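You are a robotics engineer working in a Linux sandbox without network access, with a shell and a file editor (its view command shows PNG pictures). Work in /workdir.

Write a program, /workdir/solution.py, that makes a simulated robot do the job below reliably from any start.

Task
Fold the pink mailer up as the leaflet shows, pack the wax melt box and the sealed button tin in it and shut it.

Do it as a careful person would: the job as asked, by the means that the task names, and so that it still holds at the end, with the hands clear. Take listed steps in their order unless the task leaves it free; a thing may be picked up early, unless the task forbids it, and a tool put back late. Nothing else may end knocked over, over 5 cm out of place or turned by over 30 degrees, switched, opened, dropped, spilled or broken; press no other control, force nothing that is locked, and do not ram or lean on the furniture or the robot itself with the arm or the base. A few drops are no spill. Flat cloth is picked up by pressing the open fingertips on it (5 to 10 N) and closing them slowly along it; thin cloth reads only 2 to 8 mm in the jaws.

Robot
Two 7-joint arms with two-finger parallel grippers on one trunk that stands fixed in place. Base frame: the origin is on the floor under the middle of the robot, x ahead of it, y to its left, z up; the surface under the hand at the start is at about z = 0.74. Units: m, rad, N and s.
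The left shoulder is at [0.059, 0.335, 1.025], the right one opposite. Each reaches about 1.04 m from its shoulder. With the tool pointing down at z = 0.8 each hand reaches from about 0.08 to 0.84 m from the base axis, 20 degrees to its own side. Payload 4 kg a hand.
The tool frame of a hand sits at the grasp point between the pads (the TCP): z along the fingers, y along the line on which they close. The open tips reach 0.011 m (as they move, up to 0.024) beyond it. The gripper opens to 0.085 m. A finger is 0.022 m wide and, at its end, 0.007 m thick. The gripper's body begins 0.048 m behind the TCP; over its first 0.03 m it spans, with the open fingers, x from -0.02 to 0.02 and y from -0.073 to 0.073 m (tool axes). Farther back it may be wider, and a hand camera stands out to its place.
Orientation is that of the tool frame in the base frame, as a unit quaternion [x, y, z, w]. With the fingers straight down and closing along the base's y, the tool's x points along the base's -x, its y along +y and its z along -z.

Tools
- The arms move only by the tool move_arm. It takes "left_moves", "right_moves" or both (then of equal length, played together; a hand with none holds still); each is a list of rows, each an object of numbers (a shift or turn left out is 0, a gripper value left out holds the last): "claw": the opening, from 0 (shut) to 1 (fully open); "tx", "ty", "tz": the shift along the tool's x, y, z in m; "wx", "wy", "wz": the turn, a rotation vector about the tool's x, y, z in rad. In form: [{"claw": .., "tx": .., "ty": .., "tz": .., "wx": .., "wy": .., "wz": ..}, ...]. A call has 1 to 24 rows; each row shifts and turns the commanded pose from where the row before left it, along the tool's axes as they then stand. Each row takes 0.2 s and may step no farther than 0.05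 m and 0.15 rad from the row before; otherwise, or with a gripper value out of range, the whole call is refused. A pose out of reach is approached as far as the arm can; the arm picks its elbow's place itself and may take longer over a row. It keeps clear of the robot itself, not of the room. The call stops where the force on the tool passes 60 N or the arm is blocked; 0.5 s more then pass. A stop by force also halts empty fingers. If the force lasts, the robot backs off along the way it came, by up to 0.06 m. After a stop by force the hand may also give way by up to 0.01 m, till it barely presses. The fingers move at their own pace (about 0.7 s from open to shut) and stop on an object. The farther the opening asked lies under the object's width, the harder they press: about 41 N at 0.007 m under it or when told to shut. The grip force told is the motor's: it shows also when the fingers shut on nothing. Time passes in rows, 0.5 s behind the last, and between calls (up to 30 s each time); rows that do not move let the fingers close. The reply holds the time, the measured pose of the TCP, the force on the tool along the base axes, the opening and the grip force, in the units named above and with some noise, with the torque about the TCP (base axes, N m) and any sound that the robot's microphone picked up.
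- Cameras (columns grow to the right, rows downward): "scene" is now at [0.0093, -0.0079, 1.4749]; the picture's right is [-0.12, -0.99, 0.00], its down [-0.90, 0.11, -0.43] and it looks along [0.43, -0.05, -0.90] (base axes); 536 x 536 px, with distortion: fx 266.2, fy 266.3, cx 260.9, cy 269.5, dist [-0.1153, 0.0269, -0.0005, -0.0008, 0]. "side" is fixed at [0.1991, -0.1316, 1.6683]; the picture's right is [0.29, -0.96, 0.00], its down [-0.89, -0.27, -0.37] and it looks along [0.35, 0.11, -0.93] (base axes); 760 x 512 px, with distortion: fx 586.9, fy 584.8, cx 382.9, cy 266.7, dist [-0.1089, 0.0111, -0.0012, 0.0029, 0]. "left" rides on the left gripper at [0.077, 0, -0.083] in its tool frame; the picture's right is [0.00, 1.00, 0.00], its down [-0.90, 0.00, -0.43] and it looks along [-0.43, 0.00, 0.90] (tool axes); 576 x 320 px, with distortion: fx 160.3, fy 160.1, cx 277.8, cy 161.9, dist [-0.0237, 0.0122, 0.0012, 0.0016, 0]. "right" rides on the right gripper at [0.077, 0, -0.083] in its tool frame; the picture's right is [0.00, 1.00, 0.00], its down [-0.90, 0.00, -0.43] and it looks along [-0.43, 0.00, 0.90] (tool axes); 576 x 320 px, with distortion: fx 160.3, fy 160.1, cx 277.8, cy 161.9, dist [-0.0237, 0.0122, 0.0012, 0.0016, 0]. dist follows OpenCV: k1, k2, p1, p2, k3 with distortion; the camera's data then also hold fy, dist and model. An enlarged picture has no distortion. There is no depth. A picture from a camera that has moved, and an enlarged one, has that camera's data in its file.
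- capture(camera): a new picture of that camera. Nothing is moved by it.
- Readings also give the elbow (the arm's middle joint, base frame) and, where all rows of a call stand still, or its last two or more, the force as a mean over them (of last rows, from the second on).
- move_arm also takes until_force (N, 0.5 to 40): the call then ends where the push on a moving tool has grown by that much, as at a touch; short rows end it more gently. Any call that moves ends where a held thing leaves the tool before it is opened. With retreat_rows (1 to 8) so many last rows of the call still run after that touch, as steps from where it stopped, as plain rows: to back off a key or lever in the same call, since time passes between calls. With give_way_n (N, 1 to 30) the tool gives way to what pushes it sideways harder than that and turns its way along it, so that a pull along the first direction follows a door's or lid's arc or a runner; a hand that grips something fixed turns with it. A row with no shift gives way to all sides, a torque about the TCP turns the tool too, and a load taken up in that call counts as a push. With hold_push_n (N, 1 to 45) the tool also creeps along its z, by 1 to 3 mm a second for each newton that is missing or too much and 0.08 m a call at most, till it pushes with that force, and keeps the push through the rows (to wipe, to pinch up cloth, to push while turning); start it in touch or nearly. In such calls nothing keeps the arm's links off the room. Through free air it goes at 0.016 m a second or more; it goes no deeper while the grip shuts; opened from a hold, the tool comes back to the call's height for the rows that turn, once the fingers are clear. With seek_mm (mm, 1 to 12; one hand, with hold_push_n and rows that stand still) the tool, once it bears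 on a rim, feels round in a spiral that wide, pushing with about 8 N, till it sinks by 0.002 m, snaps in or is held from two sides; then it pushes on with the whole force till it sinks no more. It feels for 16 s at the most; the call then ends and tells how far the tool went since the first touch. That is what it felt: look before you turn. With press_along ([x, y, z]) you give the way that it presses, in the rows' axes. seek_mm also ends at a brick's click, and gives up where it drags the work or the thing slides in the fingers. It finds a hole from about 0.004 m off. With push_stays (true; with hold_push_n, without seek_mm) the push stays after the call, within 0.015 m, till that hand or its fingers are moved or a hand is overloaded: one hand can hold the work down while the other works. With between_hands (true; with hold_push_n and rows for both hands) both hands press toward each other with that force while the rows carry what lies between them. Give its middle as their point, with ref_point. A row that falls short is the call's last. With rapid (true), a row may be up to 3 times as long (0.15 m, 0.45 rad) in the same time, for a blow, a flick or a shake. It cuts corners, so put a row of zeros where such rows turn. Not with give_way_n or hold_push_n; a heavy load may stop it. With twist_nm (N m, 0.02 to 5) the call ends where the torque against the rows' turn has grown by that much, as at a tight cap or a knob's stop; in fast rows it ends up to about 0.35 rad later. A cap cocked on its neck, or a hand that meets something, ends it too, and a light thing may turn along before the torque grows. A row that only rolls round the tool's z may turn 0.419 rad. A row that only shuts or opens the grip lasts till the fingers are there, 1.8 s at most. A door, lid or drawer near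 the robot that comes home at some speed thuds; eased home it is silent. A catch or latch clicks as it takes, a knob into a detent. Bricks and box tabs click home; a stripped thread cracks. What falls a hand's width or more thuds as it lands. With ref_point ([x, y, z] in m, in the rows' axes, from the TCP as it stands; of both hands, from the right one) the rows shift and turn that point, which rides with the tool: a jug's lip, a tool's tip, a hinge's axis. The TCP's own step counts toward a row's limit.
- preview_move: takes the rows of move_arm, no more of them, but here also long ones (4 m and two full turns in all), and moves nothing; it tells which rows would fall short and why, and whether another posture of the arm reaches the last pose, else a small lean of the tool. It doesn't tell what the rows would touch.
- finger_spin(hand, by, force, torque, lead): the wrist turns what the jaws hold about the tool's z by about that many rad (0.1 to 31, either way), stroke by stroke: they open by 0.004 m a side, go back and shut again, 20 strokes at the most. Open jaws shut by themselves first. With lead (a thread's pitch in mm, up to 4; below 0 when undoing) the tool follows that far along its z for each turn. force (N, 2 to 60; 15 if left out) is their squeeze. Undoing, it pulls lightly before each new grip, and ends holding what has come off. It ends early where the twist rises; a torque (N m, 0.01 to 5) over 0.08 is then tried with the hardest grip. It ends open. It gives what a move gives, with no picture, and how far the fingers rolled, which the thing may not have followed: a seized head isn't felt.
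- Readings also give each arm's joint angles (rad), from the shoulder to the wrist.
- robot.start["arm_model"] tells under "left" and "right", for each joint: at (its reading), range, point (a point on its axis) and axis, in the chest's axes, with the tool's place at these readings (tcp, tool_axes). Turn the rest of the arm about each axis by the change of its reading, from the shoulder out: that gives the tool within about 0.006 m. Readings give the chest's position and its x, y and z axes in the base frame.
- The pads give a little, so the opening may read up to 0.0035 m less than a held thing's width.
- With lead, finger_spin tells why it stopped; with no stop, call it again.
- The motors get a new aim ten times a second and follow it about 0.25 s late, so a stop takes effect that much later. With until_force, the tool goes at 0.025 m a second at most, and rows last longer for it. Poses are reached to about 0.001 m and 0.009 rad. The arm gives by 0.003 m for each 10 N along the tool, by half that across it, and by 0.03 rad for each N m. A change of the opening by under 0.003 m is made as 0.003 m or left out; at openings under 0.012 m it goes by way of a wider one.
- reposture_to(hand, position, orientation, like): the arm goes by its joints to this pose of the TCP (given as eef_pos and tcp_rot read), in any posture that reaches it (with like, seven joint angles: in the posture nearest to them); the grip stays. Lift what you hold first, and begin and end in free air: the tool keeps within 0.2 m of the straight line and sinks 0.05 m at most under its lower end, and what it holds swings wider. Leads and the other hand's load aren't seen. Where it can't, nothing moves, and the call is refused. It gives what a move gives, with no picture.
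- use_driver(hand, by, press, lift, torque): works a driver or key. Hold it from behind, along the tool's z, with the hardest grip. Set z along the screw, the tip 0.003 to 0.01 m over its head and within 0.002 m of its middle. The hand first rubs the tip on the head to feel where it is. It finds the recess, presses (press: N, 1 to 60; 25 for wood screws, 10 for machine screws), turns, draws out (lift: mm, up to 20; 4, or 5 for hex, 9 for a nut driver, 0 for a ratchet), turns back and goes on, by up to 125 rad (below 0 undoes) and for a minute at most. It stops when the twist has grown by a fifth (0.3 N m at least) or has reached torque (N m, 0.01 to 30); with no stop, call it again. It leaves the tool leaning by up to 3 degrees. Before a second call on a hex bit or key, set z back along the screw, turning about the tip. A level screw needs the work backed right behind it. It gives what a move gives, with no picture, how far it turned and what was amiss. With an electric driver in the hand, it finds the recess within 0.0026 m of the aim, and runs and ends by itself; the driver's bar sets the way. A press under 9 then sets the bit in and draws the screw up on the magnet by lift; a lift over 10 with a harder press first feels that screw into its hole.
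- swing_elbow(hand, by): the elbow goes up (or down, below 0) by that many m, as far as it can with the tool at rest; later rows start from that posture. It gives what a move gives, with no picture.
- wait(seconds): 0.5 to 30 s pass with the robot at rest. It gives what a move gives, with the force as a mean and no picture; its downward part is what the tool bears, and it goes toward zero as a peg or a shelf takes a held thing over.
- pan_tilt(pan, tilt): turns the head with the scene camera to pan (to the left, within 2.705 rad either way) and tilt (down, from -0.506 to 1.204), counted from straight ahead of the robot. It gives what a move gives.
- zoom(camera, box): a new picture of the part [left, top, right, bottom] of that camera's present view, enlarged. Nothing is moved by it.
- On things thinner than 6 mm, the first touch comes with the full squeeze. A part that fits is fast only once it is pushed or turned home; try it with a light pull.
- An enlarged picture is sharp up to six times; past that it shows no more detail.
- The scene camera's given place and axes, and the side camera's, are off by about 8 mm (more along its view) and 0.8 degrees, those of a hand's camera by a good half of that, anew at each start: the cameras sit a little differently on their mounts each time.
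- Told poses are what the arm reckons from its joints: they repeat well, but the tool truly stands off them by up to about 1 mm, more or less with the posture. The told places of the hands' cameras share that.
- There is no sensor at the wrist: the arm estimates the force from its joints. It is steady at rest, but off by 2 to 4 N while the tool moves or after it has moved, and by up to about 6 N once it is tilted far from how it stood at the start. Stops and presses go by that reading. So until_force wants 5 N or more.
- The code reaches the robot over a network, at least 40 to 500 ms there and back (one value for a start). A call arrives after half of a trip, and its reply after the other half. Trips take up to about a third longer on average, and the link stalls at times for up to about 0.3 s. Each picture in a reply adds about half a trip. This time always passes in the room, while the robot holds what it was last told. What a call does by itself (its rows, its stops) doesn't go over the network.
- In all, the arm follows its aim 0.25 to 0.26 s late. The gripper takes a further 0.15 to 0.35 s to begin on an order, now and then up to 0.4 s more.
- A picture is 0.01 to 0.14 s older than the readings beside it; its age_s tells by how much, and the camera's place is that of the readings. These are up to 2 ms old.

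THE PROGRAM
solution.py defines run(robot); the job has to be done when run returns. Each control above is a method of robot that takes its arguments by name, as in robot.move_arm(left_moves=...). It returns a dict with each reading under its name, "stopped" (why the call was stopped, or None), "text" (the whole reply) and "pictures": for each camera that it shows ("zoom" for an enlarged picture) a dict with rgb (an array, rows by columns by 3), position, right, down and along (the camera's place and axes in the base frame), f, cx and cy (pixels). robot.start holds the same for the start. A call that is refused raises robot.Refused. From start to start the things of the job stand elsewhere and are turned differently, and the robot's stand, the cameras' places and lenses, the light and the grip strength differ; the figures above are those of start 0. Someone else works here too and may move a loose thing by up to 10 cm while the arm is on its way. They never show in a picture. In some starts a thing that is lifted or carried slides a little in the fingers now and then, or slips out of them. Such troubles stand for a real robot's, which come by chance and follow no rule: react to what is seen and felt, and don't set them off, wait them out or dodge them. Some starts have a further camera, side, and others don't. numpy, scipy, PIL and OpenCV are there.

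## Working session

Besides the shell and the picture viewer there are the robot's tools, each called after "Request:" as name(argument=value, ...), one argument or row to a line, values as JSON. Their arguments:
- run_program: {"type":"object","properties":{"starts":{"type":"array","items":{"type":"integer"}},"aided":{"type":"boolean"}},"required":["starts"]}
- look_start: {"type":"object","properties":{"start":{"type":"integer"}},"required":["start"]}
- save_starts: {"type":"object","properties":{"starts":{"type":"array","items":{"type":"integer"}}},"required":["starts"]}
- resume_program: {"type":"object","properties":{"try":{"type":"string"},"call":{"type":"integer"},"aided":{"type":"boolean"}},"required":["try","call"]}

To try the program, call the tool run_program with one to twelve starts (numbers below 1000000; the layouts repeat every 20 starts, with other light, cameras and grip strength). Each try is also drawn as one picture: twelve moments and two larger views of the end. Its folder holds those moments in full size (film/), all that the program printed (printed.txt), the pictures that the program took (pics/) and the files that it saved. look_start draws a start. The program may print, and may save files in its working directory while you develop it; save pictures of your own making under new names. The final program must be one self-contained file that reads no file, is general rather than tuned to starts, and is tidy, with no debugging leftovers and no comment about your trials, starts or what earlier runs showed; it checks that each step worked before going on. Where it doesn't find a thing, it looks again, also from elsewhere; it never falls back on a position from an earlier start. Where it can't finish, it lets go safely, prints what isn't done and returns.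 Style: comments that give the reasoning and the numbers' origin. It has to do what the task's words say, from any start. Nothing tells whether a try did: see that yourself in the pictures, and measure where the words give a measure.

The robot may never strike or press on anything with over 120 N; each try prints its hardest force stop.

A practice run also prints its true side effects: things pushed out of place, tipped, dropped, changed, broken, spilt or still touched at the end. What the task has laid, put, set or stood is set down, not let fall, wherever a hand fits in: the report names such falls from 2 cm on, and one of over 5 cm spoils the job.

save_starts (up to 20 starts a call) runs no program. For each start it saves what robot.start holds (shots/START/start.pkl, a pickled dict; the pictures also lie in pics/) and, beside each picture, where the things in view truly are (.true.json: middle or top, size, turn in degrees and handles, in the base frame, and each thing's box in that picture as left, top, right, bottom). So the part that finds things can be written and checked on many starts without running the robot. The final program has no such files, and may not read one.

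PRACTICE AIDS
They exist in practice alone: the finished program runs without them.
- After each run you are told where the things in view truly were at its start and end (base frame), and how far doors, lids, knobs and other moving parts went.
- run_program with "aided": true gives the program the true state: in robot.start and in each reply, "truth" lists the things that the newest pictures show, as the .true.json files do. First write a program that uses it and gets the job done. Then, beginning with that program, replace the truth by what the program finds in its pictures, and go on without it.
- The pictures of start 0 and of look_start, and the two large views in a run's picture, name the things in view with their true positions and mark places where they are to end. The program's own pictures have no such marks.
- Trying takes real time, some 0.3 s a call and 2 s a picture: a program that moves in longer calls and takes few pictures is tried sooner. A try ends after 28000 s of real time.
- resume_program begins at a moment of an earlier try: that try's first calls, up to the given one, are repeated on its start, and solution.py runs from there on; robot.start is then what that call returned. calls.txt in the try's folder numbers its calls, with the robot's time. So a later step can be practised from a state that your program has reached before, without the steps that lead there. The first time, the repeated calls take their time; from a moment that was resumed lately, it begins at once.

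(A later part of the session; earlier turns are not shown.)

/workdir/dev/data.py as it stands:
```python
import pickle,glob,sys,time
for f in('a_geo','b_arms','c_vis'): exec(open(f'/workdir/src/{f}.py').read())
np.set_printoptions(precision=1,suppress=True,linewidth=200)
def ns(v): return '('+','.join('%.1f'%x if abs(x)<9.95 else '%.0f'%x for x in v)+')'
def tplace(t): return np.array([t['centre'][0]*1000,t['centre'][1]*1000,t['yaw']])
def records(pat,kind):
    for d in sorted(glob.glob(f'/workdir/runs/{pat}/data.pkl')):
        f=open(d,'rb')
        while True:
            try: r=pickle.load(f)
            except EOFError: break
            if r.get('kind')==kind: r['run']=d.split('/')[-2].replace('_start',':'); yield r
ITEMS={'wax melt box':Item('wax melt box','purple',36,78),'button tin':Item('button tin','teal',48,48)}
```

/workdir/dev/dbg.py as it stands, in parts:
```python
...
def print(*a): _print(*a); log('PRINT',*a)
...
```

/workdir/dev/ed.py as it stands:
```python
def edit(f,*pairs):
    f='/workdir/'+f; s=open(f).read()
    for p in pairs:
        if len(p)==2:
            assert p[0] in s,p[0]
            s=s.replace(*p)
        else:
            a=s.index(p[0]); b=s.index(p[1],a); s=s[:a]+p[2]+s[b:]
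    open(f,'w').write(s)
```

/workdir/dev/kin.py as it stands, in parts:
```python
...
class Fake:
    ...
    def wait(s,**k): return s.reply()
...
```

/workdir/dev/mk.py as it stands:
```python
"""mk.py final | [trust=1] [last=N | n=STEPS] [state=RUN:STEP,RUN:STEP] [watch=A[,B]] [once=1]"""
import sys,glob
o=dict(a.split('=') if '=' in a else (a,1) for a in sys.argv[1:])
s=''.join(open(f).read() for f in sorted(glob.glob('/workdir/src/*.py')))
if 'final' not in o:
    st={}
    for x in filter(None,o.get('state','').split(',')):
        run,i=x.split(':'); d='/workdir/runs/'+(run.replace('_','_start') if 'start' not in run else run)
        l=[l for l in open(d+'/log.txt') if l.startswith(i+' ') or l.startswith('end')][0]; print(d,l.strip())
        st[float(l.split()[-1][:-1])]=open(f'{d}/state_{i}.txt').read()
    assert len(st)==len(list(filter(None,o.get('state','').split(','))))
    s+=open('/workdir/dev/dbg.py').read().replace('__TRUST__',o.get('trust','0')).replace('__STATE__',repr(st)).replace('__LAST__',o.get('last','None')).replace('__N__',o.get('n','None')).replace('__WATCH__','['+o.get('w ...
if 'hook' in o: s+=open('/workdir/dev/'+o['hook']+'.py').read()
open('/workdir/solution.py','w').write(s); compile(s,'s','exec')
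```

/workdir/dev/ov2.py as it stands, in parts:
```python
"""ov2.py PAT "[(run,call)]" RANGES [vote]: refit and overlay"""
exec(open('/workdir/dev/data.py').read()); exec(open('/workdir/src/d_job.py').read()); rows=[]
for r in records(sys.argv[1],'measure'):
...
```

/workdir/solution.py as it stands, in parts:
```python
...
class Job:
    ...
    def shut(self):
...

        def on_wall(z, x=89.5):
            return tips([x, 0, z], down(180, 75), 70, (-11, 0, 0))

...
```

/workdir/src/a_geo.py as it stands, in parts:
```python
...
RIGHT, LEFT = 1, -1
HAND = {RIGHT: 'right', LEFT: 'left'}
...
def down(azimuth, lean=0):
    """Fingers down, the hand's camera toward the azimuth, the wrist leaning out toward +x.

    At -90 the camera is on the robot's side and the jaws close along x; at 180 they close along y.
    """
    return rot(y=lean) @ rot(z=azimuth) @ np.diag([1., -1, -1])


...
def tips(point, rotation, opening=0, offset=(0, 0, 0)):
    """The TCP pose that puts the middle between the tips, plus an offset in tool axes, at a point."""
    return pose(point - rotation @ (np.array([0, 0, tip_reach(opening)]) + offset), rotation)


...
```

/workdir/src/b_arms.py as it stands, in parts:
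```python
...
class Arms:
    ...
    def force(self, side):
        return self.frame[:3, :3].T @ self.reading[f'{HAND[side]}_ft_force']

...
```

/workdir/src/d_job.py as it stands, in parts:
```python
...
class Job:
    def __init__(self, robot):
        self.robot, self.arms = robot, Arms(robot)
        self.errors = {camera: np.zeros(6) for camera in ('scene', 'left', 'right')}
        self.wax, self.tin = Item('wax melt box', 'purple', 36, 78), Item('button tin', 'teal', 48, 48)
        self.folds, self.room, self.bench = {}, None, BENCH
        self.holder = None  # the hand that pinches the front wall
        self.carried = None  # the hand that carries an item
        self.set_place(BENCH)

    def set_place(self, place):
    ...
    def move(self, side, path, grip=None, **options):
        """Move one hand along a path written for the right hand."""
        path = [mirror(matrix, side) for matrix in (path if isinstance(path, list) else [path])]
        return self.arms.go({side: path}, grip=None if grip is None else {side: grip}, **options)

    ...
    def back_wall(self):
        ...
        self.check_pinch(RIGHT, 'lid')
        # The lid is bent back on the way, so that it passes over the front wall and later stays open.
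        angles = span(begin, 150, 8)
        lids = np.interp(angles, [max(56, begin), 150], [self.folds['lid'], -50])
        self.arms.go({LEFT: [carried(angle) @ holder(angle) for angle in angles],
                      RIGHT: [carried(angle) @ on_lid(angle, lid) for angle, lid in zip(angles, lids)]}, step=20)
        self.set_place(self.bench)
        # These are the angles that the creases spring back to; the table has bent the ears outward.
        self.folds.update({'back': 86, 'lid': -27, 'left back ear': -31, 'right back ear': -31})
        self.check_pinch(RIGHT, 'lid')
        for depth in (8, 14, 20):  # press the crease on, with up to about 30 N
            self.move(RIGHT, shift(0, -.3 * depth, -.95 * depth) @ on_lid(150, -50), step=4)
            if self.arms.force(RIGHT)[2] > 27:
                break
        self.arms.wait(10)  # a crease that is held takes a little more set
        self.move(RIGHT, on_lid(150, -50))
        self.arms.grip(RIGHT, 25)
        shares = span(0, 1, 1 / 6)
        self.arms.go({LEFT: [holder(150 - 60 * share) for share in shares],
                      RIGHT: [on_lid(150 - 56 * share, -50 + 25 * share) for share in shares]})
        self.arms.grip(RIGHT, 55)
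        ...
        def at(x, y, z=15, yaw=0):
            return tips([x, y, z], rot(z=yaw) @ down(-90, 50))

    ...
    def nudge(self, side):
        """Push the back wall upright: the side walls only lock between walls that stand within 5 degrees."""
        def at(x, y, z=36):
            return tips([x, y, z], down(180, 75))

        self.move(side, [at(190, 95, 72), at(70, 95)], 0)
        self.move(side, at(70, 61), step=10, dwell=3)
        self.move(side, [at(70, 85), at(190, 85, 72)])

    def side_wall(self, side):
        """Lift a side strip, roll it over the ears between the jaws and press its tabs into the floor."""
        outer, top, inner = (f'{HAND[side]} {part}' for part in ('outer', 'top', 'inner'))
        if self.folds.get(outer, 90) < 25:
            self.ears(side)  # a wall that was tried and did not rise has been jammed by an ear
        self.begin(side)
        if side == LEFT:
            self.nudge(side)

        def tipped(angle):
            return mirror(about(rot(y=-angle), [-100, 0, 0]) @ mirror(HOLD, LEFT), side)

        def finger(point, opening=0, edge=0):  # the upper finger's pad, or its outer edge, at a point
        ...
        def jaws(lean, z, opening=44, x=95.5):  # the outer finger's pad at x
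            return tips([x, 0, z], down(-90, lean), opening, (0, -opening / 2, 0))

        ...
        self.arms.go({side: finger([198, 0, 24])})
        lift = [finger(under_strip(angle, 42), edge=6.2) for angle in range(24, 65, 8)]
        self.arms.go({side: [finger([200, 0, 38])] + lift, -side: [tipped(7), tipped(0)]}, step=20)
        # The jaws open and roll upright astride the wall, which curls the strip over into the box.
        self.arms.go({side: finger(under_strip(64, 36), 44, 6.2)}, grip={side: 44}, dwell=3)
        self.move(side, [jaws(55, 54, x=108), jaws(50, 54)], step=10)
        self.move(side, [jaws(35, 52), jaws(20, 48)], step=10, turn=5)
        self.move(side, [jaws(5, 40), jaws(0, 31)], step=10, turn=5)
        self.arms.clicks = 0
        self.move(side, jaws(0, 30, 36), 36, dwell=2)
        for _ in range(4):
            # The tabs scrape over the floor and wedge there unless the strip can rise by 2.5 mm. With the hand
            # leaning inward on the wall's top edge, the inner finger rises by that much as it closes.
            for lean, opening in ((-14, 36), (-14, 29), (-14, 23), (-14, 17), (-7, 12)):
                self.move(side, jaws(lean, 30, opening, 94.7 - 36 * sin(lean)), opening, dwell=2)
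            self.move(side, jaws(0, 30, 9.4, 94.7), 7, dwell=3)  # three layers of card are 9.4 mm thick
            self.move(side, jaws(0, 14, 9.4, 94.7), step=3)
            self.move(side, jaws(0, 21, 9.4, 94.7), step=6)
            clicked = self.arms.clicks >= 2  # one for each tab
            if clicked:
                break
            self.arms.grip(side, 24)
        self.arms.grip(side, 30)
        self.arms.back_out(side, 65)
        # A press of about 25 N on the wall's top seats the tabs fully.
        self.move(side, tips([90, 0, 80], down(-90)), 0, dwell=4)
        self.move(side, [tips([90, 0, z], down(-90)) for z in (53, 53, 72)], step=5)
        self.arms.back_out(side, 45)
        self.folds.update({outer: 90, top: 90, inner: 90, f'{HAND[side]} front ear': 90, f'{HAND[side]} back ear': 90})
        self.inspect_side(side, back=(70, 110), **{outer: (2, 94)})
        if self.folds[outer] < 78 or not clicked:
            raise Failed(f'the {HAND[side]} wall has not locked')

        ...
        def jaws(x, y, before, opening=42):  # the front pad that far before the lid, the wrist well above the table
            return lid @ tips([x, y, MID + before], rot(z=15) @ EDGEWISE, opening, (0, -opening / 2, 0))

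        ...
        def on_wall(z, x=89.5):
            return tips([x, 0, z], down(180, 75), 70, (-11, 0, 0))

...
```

View /workdir/dev/v.png

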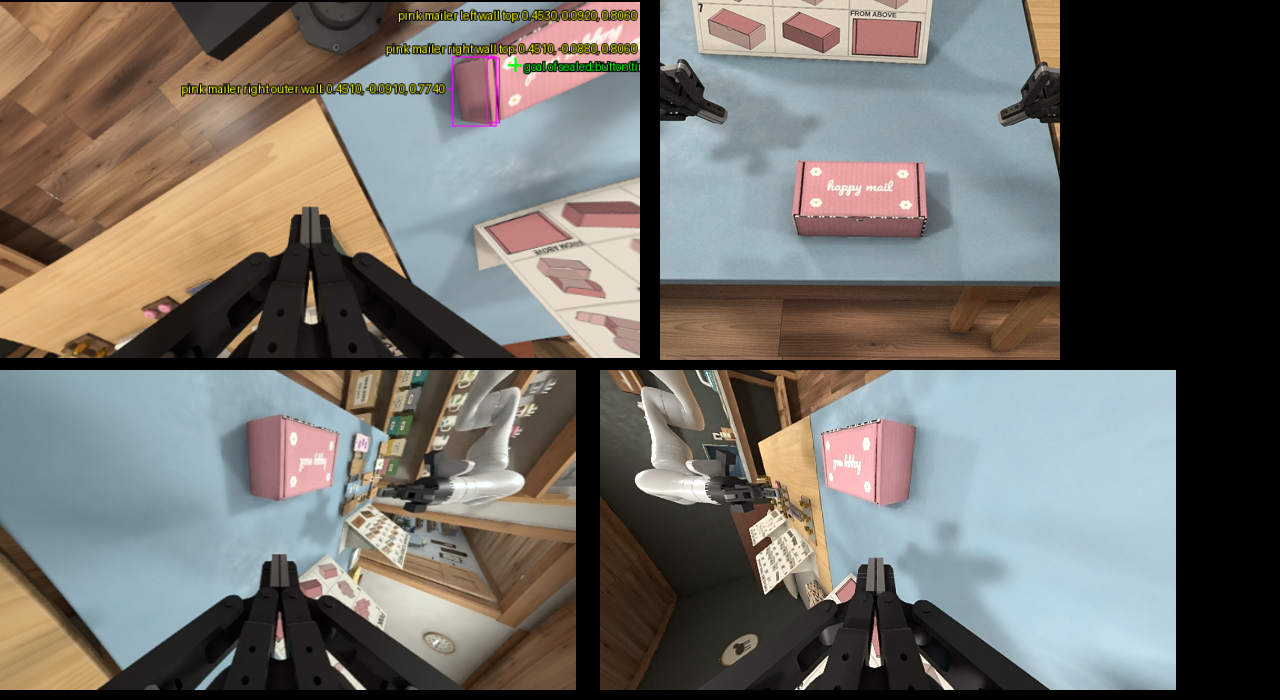

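```bash
cd /workdir; cp -r src dev/src_049; python3 - <<'E'
exec(open('/workdir/dev/ed.py').read())
edit('src/d_job.py',
("""        self.carried = None  # the hand that carries an item
""","""        self.carried = None  # the hand that carries an item
        self.clicks_before = {}  # the count of clicks when a side wall was first tried
"""),
("""'left back ear': -31, 'right back ear': -31})""","""'left back ear': -36, 'right back ear': -36})"""),
("""        for depth in (8, 14, 20):  # press the crease on, with up to about 30 N
""","""        for depth in (8, 14, 20):  # press the crease on, with 25 to 40 N
"""),
("if self.arms.force(RIGHT)[2] > 27:","if self.arms.force(RIGHT)[2] > 40:"),
('''        """Push the back wall upright: the side walls only lock between walls that stand within 5 degrees."""''',
 '''        """Hold the back wall upright for a while: under 80 degrees, its ear keeps a side wall's tab from its slot."""'''),
("""        self.move(side, at(70, 61), step=10, dwell=3)
""","""        self.move(side, at(70, 61), step=10)
        self.arms.wait(30)
"""),
("""        self.arms.clicks = 0
        self.move(side, jaws(0, 30, 36), 36, dwell=2)""","""        self.move(side, jaws(0, 30, 36), 36, dwell=2)"""),
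("""            clicked = self.arms.clicks >= 2  # one for each tab
            if clicked:
                break
""","""            if self.arms.clicks >= locked:
                break
"""),
("if self.folds[outer] < 78 or not clicked:","if self.folds[outer] < 78 or self.arms.clicks < locked:"),
("""        outer, top, inner = (f'{HAND[side]} {part}' for part in ('outer', 'top', 'inner'))
""","""        outer, top, inner = (f'{HAND[side]} {part}' for part in ('outer', 'top', 'inner'))
        locked = self.clicks_before.setdefault(side, self.arms.clicks) + 2  # each tab clicks once, in whichever try
"""))
E
grep -n "clicks" src/*.py; grep -h "heard" runs/049_start29/log.txt runs/049_start16/log.txt runs/049_start37/log.txt | head -20; python3 dev/mk.py state=049_24:12 n=1 once=1 watch=12
```

```text
src/b_arms.py:42:        self.clicks = 0
src/b_arms.py:71:        """Keep a reply, and count the clicks that the microphone heard."""
src/b_arms.py:73:        self.clicks += sum(line.count('click') for line in reading['text'].splitlines() if line.startswith('heard'))
src/d_job.py:47:        self.clicks_before = {}  # the count of clicks when a side wall was first tried
src/d_job.py:543:        locked = self.clicks_before.setdefault(side, self.arms.clicks) + 2  # each tab clicks once, in whichever try
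src/d_job.py:584:            if self.arms.clicks >= locked:
src/d_job.py:595:        if self.folds[outer] < 78 or self.arms.clicks < locked:
   218> heard: click, click
   163> heard: click, click
   277> heard: click, click
/workdir/runs/049_start24 12 shut the lid @324 652s
```

```bash
cd /workdir; python3 - <<'E'
exec(open('/workdir/dev/ed.py').read())
edit('src/d_job.py',
('''under 80 degrees, its ear keeps a side wall's tab from its slot."""''','''a side wall does not lock while it leans out by over 10 degrees."""'''))
E
awk 'length>120' src/*.py; python3 dev/mk.py state=049_24:12 n=1 once=1 watch=12
```

```text
/workdir/runs/049_start24 12 shut the lid @324 652s
```

Request:
resume_program(
  try="049_start24",
  call=324,
  aided=true,
)

```text
start 24: the program ran to its end; ended at 731 s after 45 calls; force stops 0; side effects: none; picture: runs/054_start24/film.png
truly, at the start (base frame, m): pink mailer middle [0.476, 0.083, 0.741], turned -75.0 degrees; wax melt box middle [0.698, 0.323, 0.748], turned 172.0 degrees; pink mailer inside top [0.48, 0.084, 0.743], turned -75.0 degrees; sealed button tin middle [0.749, -0.236, 0.748], turned -143.0 degrees; corrugated card layer middle [0.479, 0.462, 0.754], turned -90.0 degrees; blue daisy blotter middle [0.562, 0.462, 0.754], turned -90.0 degrees; ribbed drying rack middle [0.521, 0.462, 0.746], turned -90.0 degrees; pink mailer left inner wall middle [0.423, 0.273, 0.741], turned to 0.0 degrees (shut 90.0, open 0.0); pink mailer right inner wall middle [0.528, -0.107, 0.741], turned to 0.0 degrees (shut 90.0, open 0.0); pink viola blotter middle [0.396, 0.462, 0.754], turned -90.0 degrees; pink mailer left back ear middle [0.526, 0.214, 0.741], turned to 0.0 degrees (shut 90.0, open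 0.0); corrugated card layer middle [0.645, 0.462, 0.754], turned -90.0 degrees; pink mailer left wall top middle [0.433, 0.239, 0.741], turned to 0.0 degrees (shut 90.0, open 0.0); pink mailer right wall top middle [0.519, -0.073, 0.741], turned to 0.0 degrees (shut 90.0, open 0.0); pink mailer left lid wing middle [0.61, 0.229, 0.741], turned to 0.0 degrees (shut 90.0, open 0.0); pink mailer left outer wall middle [0.442, 0.204, 0.741], turned to -0.0 degrees (shut 90.0, open 0.0)
truly, at the end (base frame, m): pink viola blotter middle [0.396, 0.462, 0.754], turned -90.0 degrees; corrugated card layer middle [0.479, 0.462, 0.754], turned -90.0 degrees; ribbed drying rack middle [0.521, 0.462, 0.746], turned -90.0 degrees; blue daisy blotter middle [0.562, 0.462, 0.754], turned -90.0 degrees; pink mailer left wall top middle [0.453, 0.092, 0.806], turned to 95.0 degrees (shut 90.0, open 0.0); pink mailer right wall top middle [0.452, -0.088, 0.806], turned to 92.8 degrees (shut 90.0, open 0.0); brass v letter middle [0.64, -0.477, 0.754], turned -90.0 degrees; corrugated card layer middle [0.645, 0.462, 0.754], turned -90.0 degrees; pink mailer left outer wall middle [0.453, 0.095, 0.774], turned to 89.6 degrees (shut 90.0, open 0.0); pink mailer right outer wall middle [0.452, -0.092, 0.774], turned to 89.6 degrees (shut 90.0, open 0.0); pink mailer left inner wall middle [0.453, 0.089, 0.774], turned to 85.4 degrees (shut 90.0, open 0.0); pink mailer left lid wing middle [0.455, 0.082, 0.78], turned to 94.0 degrees (shut 90.0, open 0.0); pink mailer right lid wing middle [0.454, -0.08, 0.78], turned to 90.2 degrees (shut 90.0, open 0.0); pink mailer right inner wall middle [0.452, -0.084, 0.774], turned to 86.5 degrees (shut 90.0, open 0.0); brass k letter middle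 [0.64, -0.527, 0.754], turned -90.0 degrees; flower press base middle [0.542, 0.67, 0.772], turned -90.0 degrees
truly, parts that move: pink mailer left inner wall turns from 90 (shut) to 0 (open) degrees: 0 at the start, 0 to 107.3 on the way, 85.4 at the end; pink mailer right inner wall turns from 90 (shut) to 0 (open) degrees: 0 at the start, 0 to 104 on the way, 86.5 at the end; pink mailer left back ear turns from 90 (shut) to 0 (open) degrees: 0 at the start, -31.8 to 170.7 on the way, 89.5 at the end; pink mailer left wall top turns from 90 (shut) to 0 (open) degrees: 0 at the start, 0 to 98.8 on the way, 95 at the end; pink mailer right wall top turns from 90 (shut) to 0 (open) degrees: 0 at the start, 0 to 99.3 on the way, 92.8 at the end; pink mailer left lid wing turns from 90 (shut) to 0 (open) degrees: 0 at the start, 0 to 172 on the way, 94 at the end; pink mailer left outer wall turns from 90 (shut) to 0 (open) degrees: -0 at the start, -1.2 to 90.4 on the way, 89.6 at the end; pink mailer left front ear turns from 90 (shut) to 0 (open) degrees: -0 at the start, -4.6 to 166.7 on the way, 89.5 at the end
done
```

```bash
cd /workdir; cut -c1-260 runs/054_start24/log.txt; python3 - <<'E'
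import sys
sys.argv=['x']
exec(open('/workdir/dev/data.py').read())
for pat in ('049_*24','054_*24'):
  for r in records(pat,'move'):
    if r['step']==12: print(pat,r['call'],list(r['args']),len(list(r['args'].values())[0]),'%.1f'%r['t'],ns(r['F']['left']),ns(r['F']['right']),r['stop'] and r['stop'][:50])
E
```

```text
12 shut the lid @324 0s
   325w l(-380,-70,295)F(-0.6,0.6,-1.1)w0.0 q(-1.5,0.7,-1.3,1.7,-0.0,1.3,1.7) M(-2.3,-1.8,2.0,-0.1) back=90 front=90 Lfe=90 Linner=87 Louter=90 Ltop=92 Rbe=90 Rfe=90 Rinner=86 Router=90 Rtop=93 Rwing=90
   328w l(-103,-0.8,87)F(-0.8,-1.0,-2.5)w70.3 q(-0.9,1.6,-1.1,1.9,-0.1,0.5,2.0) M(-2.3,-1.8,2.0,-0.1) Lbe=90 Lwing=94
   330w l(-102,-1.1,83)F(-0.7,1.7,36)w71.2 q(-0.9,1.6,-1.1,1.9,-0.0,0.5,2.0) M(-2.3,-1.8,2.0,-0.1)
   332w r(26,-54,53)F(1.7,-0.5,1.7)w50.0 q(0.2,0.7,-0.4,2.1,-0.5,0.2,-1.5) M(-2.3,-1.8,1.0,-0.1)
   334w r(51,-54,107)F(2.4,-0.8,2.2)w50.0 q(0.1,0.6,-0.4,2.1,-0.5,0.4,-1.6) M(-2.3,-1.8,1.0,-0.1)
   336w r(169,-53,180)F(1.6,-0.5,1.1)w50.0 q(-0.4,0.4,-0.5,2.1,-0.5,0.8,-1.3) M(-2.3,-1.8,1.0,-0.1) flap=54 lid=-27
   338w r(379,-71,294)F(2.0,-0.1,1.1)w50.0 q(-0.8,0.3,-0.3,1.8,-0.4,1.4,-1.0) M(-2.3,-1.8,1.0,-0.1)
   342w r(15,126,241)F(-0.2,-1.2,2.9)w50.0 q(-0.1,1.0,-1.4,1.2,0.8,1.3,0.6) M(-1.3,-1.8,1.0,-0.1)
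   344w r(14,-5.5,125)F(1.5,-3.3,6.1)w47.7 q(-0.2,1.0,-1.3,1.8,1.0,0.9,0.2) M(-1.3,-1.8,1.0,-0.1) flap=124 lid=45
   346w r(16,-40,93)F(2.2,1.4,3.8)w47.3 q(-0.2,1.0,-1.2,1.9,1.0,0.7,0.1) M(-1.3,-2.8,1.0,-1.1) flap=91 lid=88
   348w r(15,-38,88)F(4.5,1.2,13)w48.1 q(-0.2,1.0,-1.2,1.9,1.1,0.7,0.1) M(-1.3,-2.8,1.0,-1.1) flap=88
   350w r(14,-41,191)F(0.3,-0.7,2.5)w46.8 q(-0.3,0.9,-1.4,1.8,0.8,0.9,0.2) M(-1.3,-2.8,1.0,-1.1)
   352w l(-155,-1.0,146)F(1.5,-1.0,-2.7)w70.3 q(-1.0,1.4,-1.2,1.9,-0.1,0.6,1.9) M(-2.3,-1.8,2.0,-0.1)
   353> stopped in row 3 (left hand): the held thing left the tool; the commanded pose is now the 
   354w l(-204,0.0,187)F(1.8,-0.5,-2.2)w70.3 q(-1.1,1.4,-1.2,1.9,-0.1,0.8,1.8) M(-2.3,-1.8,2.0,-0.1)
   357w l(-380,-70,295)F(0.8,-0.5,-2.9)w70.3 q(-1.5,1.2,-1.4,1.7,-0.1,1.4,1.8) r(381,-71,294)F(-0.3,-0.6,2.0)w47.3 q(-1.3,1.0,-1.9,1.8,0.6,1.6,0.9) M(-2.3,-1.8,2.0,-0.1)
   361w l(-209,70,166)F(0.2,-1.0,-2.4)w0.0 q(-0.9,1.5,-1.7,1.7,0.9,1.1,2.4) r(208,70,166)F(0.9,0.7,1.4)w0.0 q(-0.9,1.5,-1.7,1.7,0.9,1.1,2.5) M(-2.3,-1.8,2.0,-0.1)
  365 M(454,1.4,-91) err(1.2,-0.6,-0.6)  
   366w l(-378,-73,294)F(1.2,-0.4,-1.6)w0.0 q(-1.4,1.4,-2.0,1.7,0.6,1.5,2.5) r(383,-67,294)F(-0.0,1.8,1.5)w0.0 q(-1.4,1.4,-2.0,1.7,0.6,1.5,2.5) M(-0.6,-1.2,2.0,0.6)
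end @369 730s
PRINT done
049_*24 325 ['left_moves'] 7 655.2 (0.6,0.5,-2.5) (0.7,-1.1,0.8) None
049_*24 327 ['left_moves'] 21 662.4 (0.1,-0.4,-1.8) (-0.1,-1.2,1.4) None
049_*24 328 ['left_moves'] 5 664.0 (1.9,-0.1,34) (1.0,-1.1,1.8) None
049_*24 329 ['right_moves'] 1 665.6 (1.6,-0.1,34) (0.5,-0.5,2.0) None
049_*24 330 ['right_moves'] 2 666.8 (1.8,0.1,34) (-0.7,-1.9,-1.0) None
049_*24 331 ['right_moves'] 4 668.4 (1.2,0.1,33) (-1.2,-1.5,1.7) None
049_*24 332 ['right_moves'] 6 671.0 (1.0,0.0,33) (1.0,-2.3,2.5) None
049_*24 335 ['right_moves'] 17 686.6 (1.3,0.3,34) (0.9,0.0,1.8) None
049_*24 336 ['right_moves'] 24 692.0 (0.9,0.8,34) (-4.8,0.4,6.0) None
049_*24 337 ['right_moves'] 13 695.4 (1.0,0.6,33) (11,-4.1,22) None
049_*24 338 ['right_moves'] 2 696.5 (1.1,0.8,34) (2.4,-3.2,12) None
049_*24 339 ['right_moves'] 8 699.4 (1.1,0.5,34) (0.3,-0.5,1.3) None
049_*24 340 ['left_moves'] 4 700.5 (0.2,0.8,-2.3) (-0.1,0.0,1.6) stopped in row 3 (left hand): the held thing left 
049_*24 341 ['left_moves'] 2 701.7 (-0.7,0.2,-0.1) (-0.1,-0.2,1.4) None
049_*24 343 ['right_moves', 'left_moves'] 9 707.9 (0.1,2.2,-2.6) (1.4,0.0,1.7) None
049_*24 346 ['right_moves', 'left_moves'] 10 717.5 (-0.4,1.5,-1.2) (0.2,-0.6,2.8) None
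049_*24 350 ['right_moves', 'left_moves'] 6 721.4 (0.6,1.0,-2.2) (1.0,0.0,1.8) None
054_*24 325 ['left_moves'] 7 654.6 (0.6,0.6,-1.1) (-0.1,-1.7,2.0) None
054_*24 328 ['left_moves'] 21 662.0 (-1.0,0.8,-2.5) (-1.4,-1.9,1.3) None
054_*24 330 ['left_moves'] 5 663.9 (1.7,0.7,36) (-0.4,-1.8,1.3) None
054_*24 332 ['right_moves'] 1 665.7 (1.3,0.9,36) (-0.5,-1.7,1.7) None
054_*24 334 ['right_moves'] 2 667.7 (1.8,0.9,36) (-0.8,-2.4,2.2) None
054_*24 336 ['right_moves'] 4 669.5 (0.6,1.8,36) (-0.5,-1.6,1.1) None
054_*24 338 ['right_moves'] 6 671.7 (0.0,1.5,36) (-0.1,-2.0,1.1) None
054_*24 342 ['right_moves'] 17 687.5 (0.8,1.6,36) (-1.2,0.2,2.9) None
054_*24 344 ['right_moves'] 24 693.1 (0.2,1.5,36) (-3.3,-1.5,6.1) None
054_*24 346 ['right_moves'] 13 696.7 (0.4,2.1,36) (1.4,-2.2,3.8) None
054_*24 348 ['right_moves'] 2 697.9 (0.1,1.8,36) (1.2,-4.5,13) None
054_*24 350 ['right_moves'] 8 701.1 (-0.1,1.7,36) (-0.7,-0.3,2.5) None
054_*24 352 ['left_moves'] 4 702.4 (-1.0,-1.5,-2.7) (0.4,-0.6,0.8) stopped in row 3 (left hand): the held thing left 
054_*24 354 ['left_moves'] 2 703.8 (-0.5,-1.8,-2.2) (-0.3,-0.8,0.5) None
054_*24 357 ['right_moves', 'left_moves'] 9 710.0 (-0.5,-0.8,-2.9) (-0.6,0.3,2.0) None
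054_*24 361 ['right_moves', 'left_moves'] 10 720.7 (-1.0,-0.2,-2.4) (0.7,-0.9,1.4) None
054_*24 366 ['right_moves', 'left_moves'] 6 725.0 (-0.4,-1.2,-1.6) (1.8,0.0,1.5) None
```

```bash
cd /workdir; python3 dev/mk.py state=049_24:12 n=1 once=1; sed -i 's/def on_wall(z, x=89.5):/def on_wall(z, x=88):/' solution.py; grep -n "def on_wall" solution.py
```

```text
/workdir/runs/049_start24 12 shut the lid @324 652s
1338:        def on_wall(z, x=88):
```

Request:
resume_program(
  try="049_start24",
  call=324,
  aided=true,
)

```text
start 24: the program crashed; ended at 728 s after 28 calls; force stops 0; side effects: none; picture: runs/055_start24/film.png
truly, at the start (base frame, m): pink mailer middle [0.476, 0.083, 0.741], turned -75.0 degrees; wax melt box middle [0.698, 0.323, 0.748], turned 172.0 degrees; pink mailer inside top [0.48, 0.084, 0.743], turned -75.0 degrees; sealed button tin middle [0.749, -0.236, 0.748], turned -143.0 degrees; corrugated card layer middle [0.479, 0.462, 0.754], turned -90.0 degrees; blue daisy blotter middle [0.562, 0.462, 0.754], turned -90.0 degrees; ribbed drying rack middle [0.521, 0.462, 0.746], turned -90.0 degrees; pink mailer left inner wall middle [0.423, 0.273, 0.741], turned to 0.0 degrees (shut 90.0, open 0.0); pink mailer right inner wall middle [0.528, -0.107, 0.741], turned to 0.0 degrees (shut 90.0, open 0.0); pink viola blotter middle [0.396, 0.462, 0.754], turned -90.0 degrees; pink mailer left back ear middle [0.526, 0.214, 0.741], turned to 0.0 degrees (shut 90.0, open 0.0); corrugated card layer middle [0.645, 0.462, 0.754], turned -90.0 degrees; pink mailer left wall top middle [0.433, 0.239, 0.741], turned to 0.0 degrees (shut 90.0, open 0.0); pink mailer right wall top middle [0.519, -0.073, 0.741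], turned to 0.0 degrees (shut 90.0, open 0.0); pink mailer left lid wing middle [0.61, 0.229, 0.741], turned to 0.0 degrees (shut 90.0, open 0.0); pink mailer left outer wall middle [0.442, 0.204, 0.741], turned to -0.0 degrees (shut 90.0, open 0.0)
truly, at the end (base frame, m): pink mailer middle [0.45, 0.001, 0.742], turned -92.0 degrees; wax melt box middle [0.455, 0.045, 0.752], turned -1.0 degrees; pink mailer inside top [0.454, 0.001, 0.743], turned -92.0 degrees; sealed button tin middle [0.451, -0.018, 0.752], turned -123.0 degrees; pink viola blotter middle [0.396, 0.462, 0.754], turned -90.0 degrees; corrugated card layer middle [0.479, 0.462, 0.754], turned -90.0 degrees; ribbed drying rack middle [0.521, 0.462, 0.746], turned -90.0 degrees; blue daisy blotter middle [0.562, 0.462, 0.754], turned -90.0 degrees; pink mailer left lid wing middle [0.455, 0.082, 0.828], turned to 94.1 degrees (shut 90.0, open 0.0); pink mailer right lid wing middle [0.449, -0.081, 0.828], turned to 90.2 degrees (shut 90.0, open 0.0); pink mailer left wall top middle [0.453, 0.092, 0.806], turned to 95.0 degrees (shut 90.0, open 0.0); pink mailer right wall top middle [0.447, -0.089, 0.806], turned to 92.8 degrees (shut 90.0, open 0.0); corrugated card layer middle [0.645, 0.462, 0.754], turned -90.0 degrees; brass v letter middle [0.64, -0.477, 0.754], turned -90.0 degrees; pink mailer left outer wall middle [0.453, 0.095, 0.774], turned to 89.6 degrees (shut 90.0, open 0.0); pink mailer right outer wall middle [0.447, -0.092, 0.774], turned to 89.6 degrees (shut 90.0, open 0.0)
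truly, parts that move: pink mailer left inner wall turns from 90 (shut) to 0 (open) degrees: 0 at the start, 0 to 87.3 on the way, 85.4 at the end; pink mailer right inner wall turns from 90 (shut) to 0 (open) degrees: 0 at the start, 0 to 86.5 on the way, 86.5 at the end; pink mailer left back ear turns from 90 (shut) to 0 (open) degrees: 0 at the start, 0 to 90 on the way, 89.5 at the end; pink mailer left wall top turns from 90 (shut) to 0 (open) degrees: 0 at the start, 0 to 95.3 on the way, 95 at the end; pink mailer right wall top turns from 90 (shut) to 0 (open) degrees: 0 at the start, 0 to 92.8 on the way, 92.8 at the end; pink mailer left lid wing turns from 90 (shut) to 0 (open) degrees: 0 at the start, 0 to 139 on the way, 94.1 at the end; pink mailer left outer wall turns from 90 (shut) to 0 (open) degrees: -0 at the start, -0 to 90.4 on the way, 89.6 at the end; pink mailer front wall turns from 90 (shut) to 0 (open) degrees: 90 at the start, 89.8 to 90.1 on the way, 89.8 at the end
Traceback (most recent call last):
  File "solution.py", line 1553, in run
    if TRIES: step(); continue
              ~~~~^^
  File "solution.py", line 1380, in shut
    raise Failed('the lid has not stayed shut')
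<run_path>.Failed: the lid has not stayed shut
```

```bash
cd /workdir; python3 - <<'E'
exec(open('/workdir/dev/ed.py').read())
edit('src/d_job.py',
("""        def on_wall(z, x=89.5):
            return tips([x, 0, z], down(180, 75), 70, (-11, 0, 0))
""","""        def on_wall(z, x=90.5):  # 4 mm over the wall's top, and so level that the wing passes the tips by 5 mm
            return tips([x, 0, z], down(180, 84), 70, (-11, 0, 0))
"""))
E
python3 dev/mk.py state=049_24:12 n=1 once=1 watch=12
```

```text
/workdir/runs/049_start24 12 shut the lid @324 652s
```

Request:
resume_program(
  try="049_start24",
  call=324,
  aided=true,
)

```text
start 24: the program ran to its end; ended at 730 s after 43 calls; force stops 0; side effects: none; picture: runs/056_start24/film.png
truly, at the start (base frame, m): pink mailer middle [0.476, 0.083, 0.741], turned -75.0 degrees; wax melt box middle [0.698, 0.323, 0.748], turned 172.0 degrees; pink mailer inside top [0.48, 0.084, 0.743], turned -75.0 degrees; sealed button tin middle [0.749, -0.236, 0.748], turned -143.0 degrees; corrugated card layer middle [0.479, 0.462, 0.754], turned -90.0 degrees; blue daisy blotter middle [0.562, 0.462, 0.754], turned -90.0 degrees; ribbed drying rack middle [0.521, 0.462, 0.746], turned -90.0 degrees; pink mailer left inner wall middle [0.423, 0.273, 0.741], turned to 0.0 degrees (shut 90.0, open 0.0); pink mailer right inner wall middle [0.528, -0.107, 0.741], turned to 0.0 degrees (shut 90.0, open 0.0); pink viola blotter middle [0.396, 0.462, 0.754], turned -90.0 degrees; pink mailer left back ear middle [0.526, 0.214, 0.741], turned to 0.0 degrees (shut 90.0, open 0.0); corrugated card layer middle [0.645, 0.462, 0.754], turned -90.0 degrees; pink mailer left wall top middle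 [0.433, 0.239, 0.741], turned to 0.0 degrees (shut 90.0, open 0.0); pink mailer right wall top middle [0.519, -0.073, 0.741], turned to 0.0 degrees (shut 90.0, open 0.0); pink mailer left lid wing middle [0.61, 0.229, 0.741], turned to 0.0 degrees (shut 90.0, open 0.0); pink mailer left outer wall middle [0.442, 0.204, 0.741], turned to -0.0 degrees (shut 90.0, open 0.0)
truly, at the end (base frame, m): pink viola blotter middle [0.396, 0.462, 0.754], turned -90.0 degrees; corrugated card layer middle [0.479, 0.462, 0.754], turned -90.0 degrees; ribbed drying rack middle [0.521, 0.462, 0.746], turned -90.0 degrees; blue daisy blotter middle [0.562, 0.462, 0.754], turned -90.0 degrees; pink mailer left wall top middle [0.453, 0.092, 0.806], turned to 93.0 degrees (shut 90.0, open 0.0); pink mailer right wall top middle [0.452, -0.088, 0.806], turned to 92.8 degrees (shut 90.0, open 0.0); brass v letter middle [0.64, -0.477, 0.754], turned -90.0 degrees; corrugated card layer middle [0.645, 0.462, 0.754], turned -90.0 degrees; pink mailer left outer wall middle [0.453, 0.095, 0.774], turned to 89.6 degrees (shut 90.0, open 0.0); pink mailer right outer wall middle [0.452, -0.092, 0.774], turned to 89.6 degrees (shut 90.0, open 0.0); pink mailer left inner wall middle [0.453, 0.088, 0.774], turned to 86.3 degrees (shut 90.0, open 0.0); pink mailer left lid wing middle [0.454, 0.082, 0.78], turned to 94.0 degrees (shut 90.0, open 0.0); pink mailer right lid wing middle [0.454, -0.08, 0.78], turned to 90.2 degrees (shut 90.0, open 0.0); pink mailer right inner wall middle [0.452, -0.085, 0.774], turned to 86.5 degrees (shut 90.0, open 0.0); brass k letter middle [0.64, -0.527, 0.754], turned -90.0 degrees; flower press base middle [0.542, 0.67, 0.772], turned -90.0 degrees
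truly, parts that move: pink mailer left inner wall turns from 90 (shut) to 0 (open) degrees: 0 at the start, 0 to 87.3 on the way, 86.3 at the end; pink mailer right inner wall turns from 90 (shut) to 0 (open) degrees: 0 at the start, 0 to 86.5 on the way, 86.5 at the end; pink mailer left back ear turns from 90 (shut) to 0 (open) degrees: 0 at the start, 0 to 90 on the way, 89.5 at the end; pink mailer left wall top turns from 90 (shut) to 0 (open) degrees: 0 at the start, 0 to 94.1 on the way, 93 at the end; pink mailer right wall top turns from 90 (shut) to 0 (open) degrees: 0 at the start, 0 to 92.8 on the way, 92.8 at the end; pink mailer left lid wing turns from 90 (shut) to 0 (open) degrees: 0 at the start, 0 to 94.1 on the way, 94 at the end; pink mailer left outer wall turns from 90 (shut) to 0 (open) degrees: -0 at the start, -0 to 90.4 on the way, 89.6 at the end; pink mailer front wall turns from 90 (shut) to 0 (open) degrees: 90 at the start, 89.2 to 90.1 on the way, 89.2 at the end
done
```

```bash
cd /workdir; cut -c1-200 runs/056_start24/log.txt
```

```text
12 shut the lid @324 0s
   325w l(-380,-70,294)F(-0.6,0.6,-1.1)w0.0 q(-1.5,0.7,-1.3,1.7,-0.0,1.3,1.7) M(-2.3,-1.8,2.0,-0.1) back=90 front=90 Lfe=90 Linner=87 Louter=90 Ltop=92 lid=-27 Rbe=90 Rinner=86 Router=90 Rtop=93 Rwing
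   328w l(-106,-0.2,86)F(0.8,0.2,-2.5)w70.3 q(-0.9,1.7,-1.1,1.9,-0.1,0.6,2.1) M(-1.3,-1.8,2.0,-0.1) Lbe=90 Lwing=94
   330w l(-105,-0.7,81)F(0.6,3.5,34)w70.8 q(-0.9,1.8,-1.1,1.9,-0.1,0.6,2.1) M(-2.3,-1.8,2.0,-0.1)
   332w r(26,-54,53)F(2.2,-0.4,2.1)w50.0 q(0.2,0.7,-0.4,2.1,-0.5,0.2,-1.5) M(-2.3,-1.8,1.0,-0.1)
   334w r(51,-55,107)F(2.3,-1.2,1.7)w50.0 q(0.1,0.6,-0.4,2.1,-0.5,0.4,-1.6) M(-2.3,-1.8,1.0,-0.1)
   336w r(170,-53,181)F(1.9,-0.1,1.0)w50.0 q(-0.4,0.4,-0.5,2.1,-0.5,0.8,-1.2) M(-2.3,-1.8,1.0,-0.1) flap=54
   338w r(379,-71,294)F(-0.0,-0.1,2.6)w50.0 q(-0.8,0.3,-0.3,1.8,-0.4,1.4,-0.9) M(-2.3,-1.8,1.0,-0.1)
   342w r(14,125,241)F(0.3,-0.3,3.0)w46.8 q(-0.1,1.0,-1.4,1.2,0.8,1.3,0.6) M(-2.3,-1.8,1.0,-0.1)
   344w r(13,-7.5,125)F(0.1,-3.6,5.1)w47.7 q(-0.2,1.0,-1.3,1.8,1.0,0.9,0.2) M(-2.3,-1.8,1.0,-0.1) flap=121 lid=49
   346w r(14,-42,93)F(0.5,2.0,5.1)w47.3 q(-0.2,1.0,-1.2,1.9,1.0,0.7,0.1) M(-2.3,-2.8,1.0,-0.1) flap=92 lid=88
   348w r(14,-41,88)F(3.3,0.1,12)w47.7 q(-0.2,1.0,-1.2,1.9,1.0,0.7,0.1) M(-2.3,-2.8,1.0,-0.1) flap=88 lid=91
   350w r(12,-42,192)F(4.1,0.4,1.6)w46.8 q(-0.2,0.9,-1.4,1.8,0.8,1.0,0.2) M(-2.3,-2.8,1.0,-0.1)
   352w l(-206,-0.1,184)F(0.0,0.1,-1.2)w70.3 q(-1.1,1.5,-1.2,1.9,-0.1,0.8,1.9) M(-2.3,-1.8,1.0,-0.1)
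   355w l(-380,-69,294)F(-0.3,-0.1,-2.4)w70.3 q(-1.5,1.3,-1.3,1.7,-0.2,1.4,1.8) r(379,-70,296)F(1.4,0.7,0.8)w46.8 q(-1.3,1.0,-2.0,1.8,0.7,1.6,0.9) M(-2.3,-1.8,1.0,-0.1)
   359w l(-208,69,165)F(-0.4,0.4,-2.1)w0.0 q(-0.9,1.5,-1.7,1.7,0.9,1.1,2.4) r(209,71,165)F(1.3,0.7,0.7)w0.0 q(-0.9,1.5,-1.7,1.7,0.9,1.1,2.5) M(-2.3,-1.8,1.0,-0.1)
  363 M(454,1.5,-90) err(1.3,-0.5,-0.3) lid=89/91 flap=83/88  
   364w l(-378,-72,294)F(0.9,-0.9,-1.7)w0.0 q(-1.4,1.4,-2.0,1.7,0.6,1.5,2.5) r(382,-68,294)F(0.7,1.3,1.6)w0.0 q(-1.4,1.4,-2.0,1.7,0.6,1.5,2.5) M(-0.5,-1.3,1.0,0.3)
end @367 730s
PRINT done
```

```bash
cd /workdir; python3 dev/mk.py; cp -r src dev/src_057
```

```text
(no output)
```

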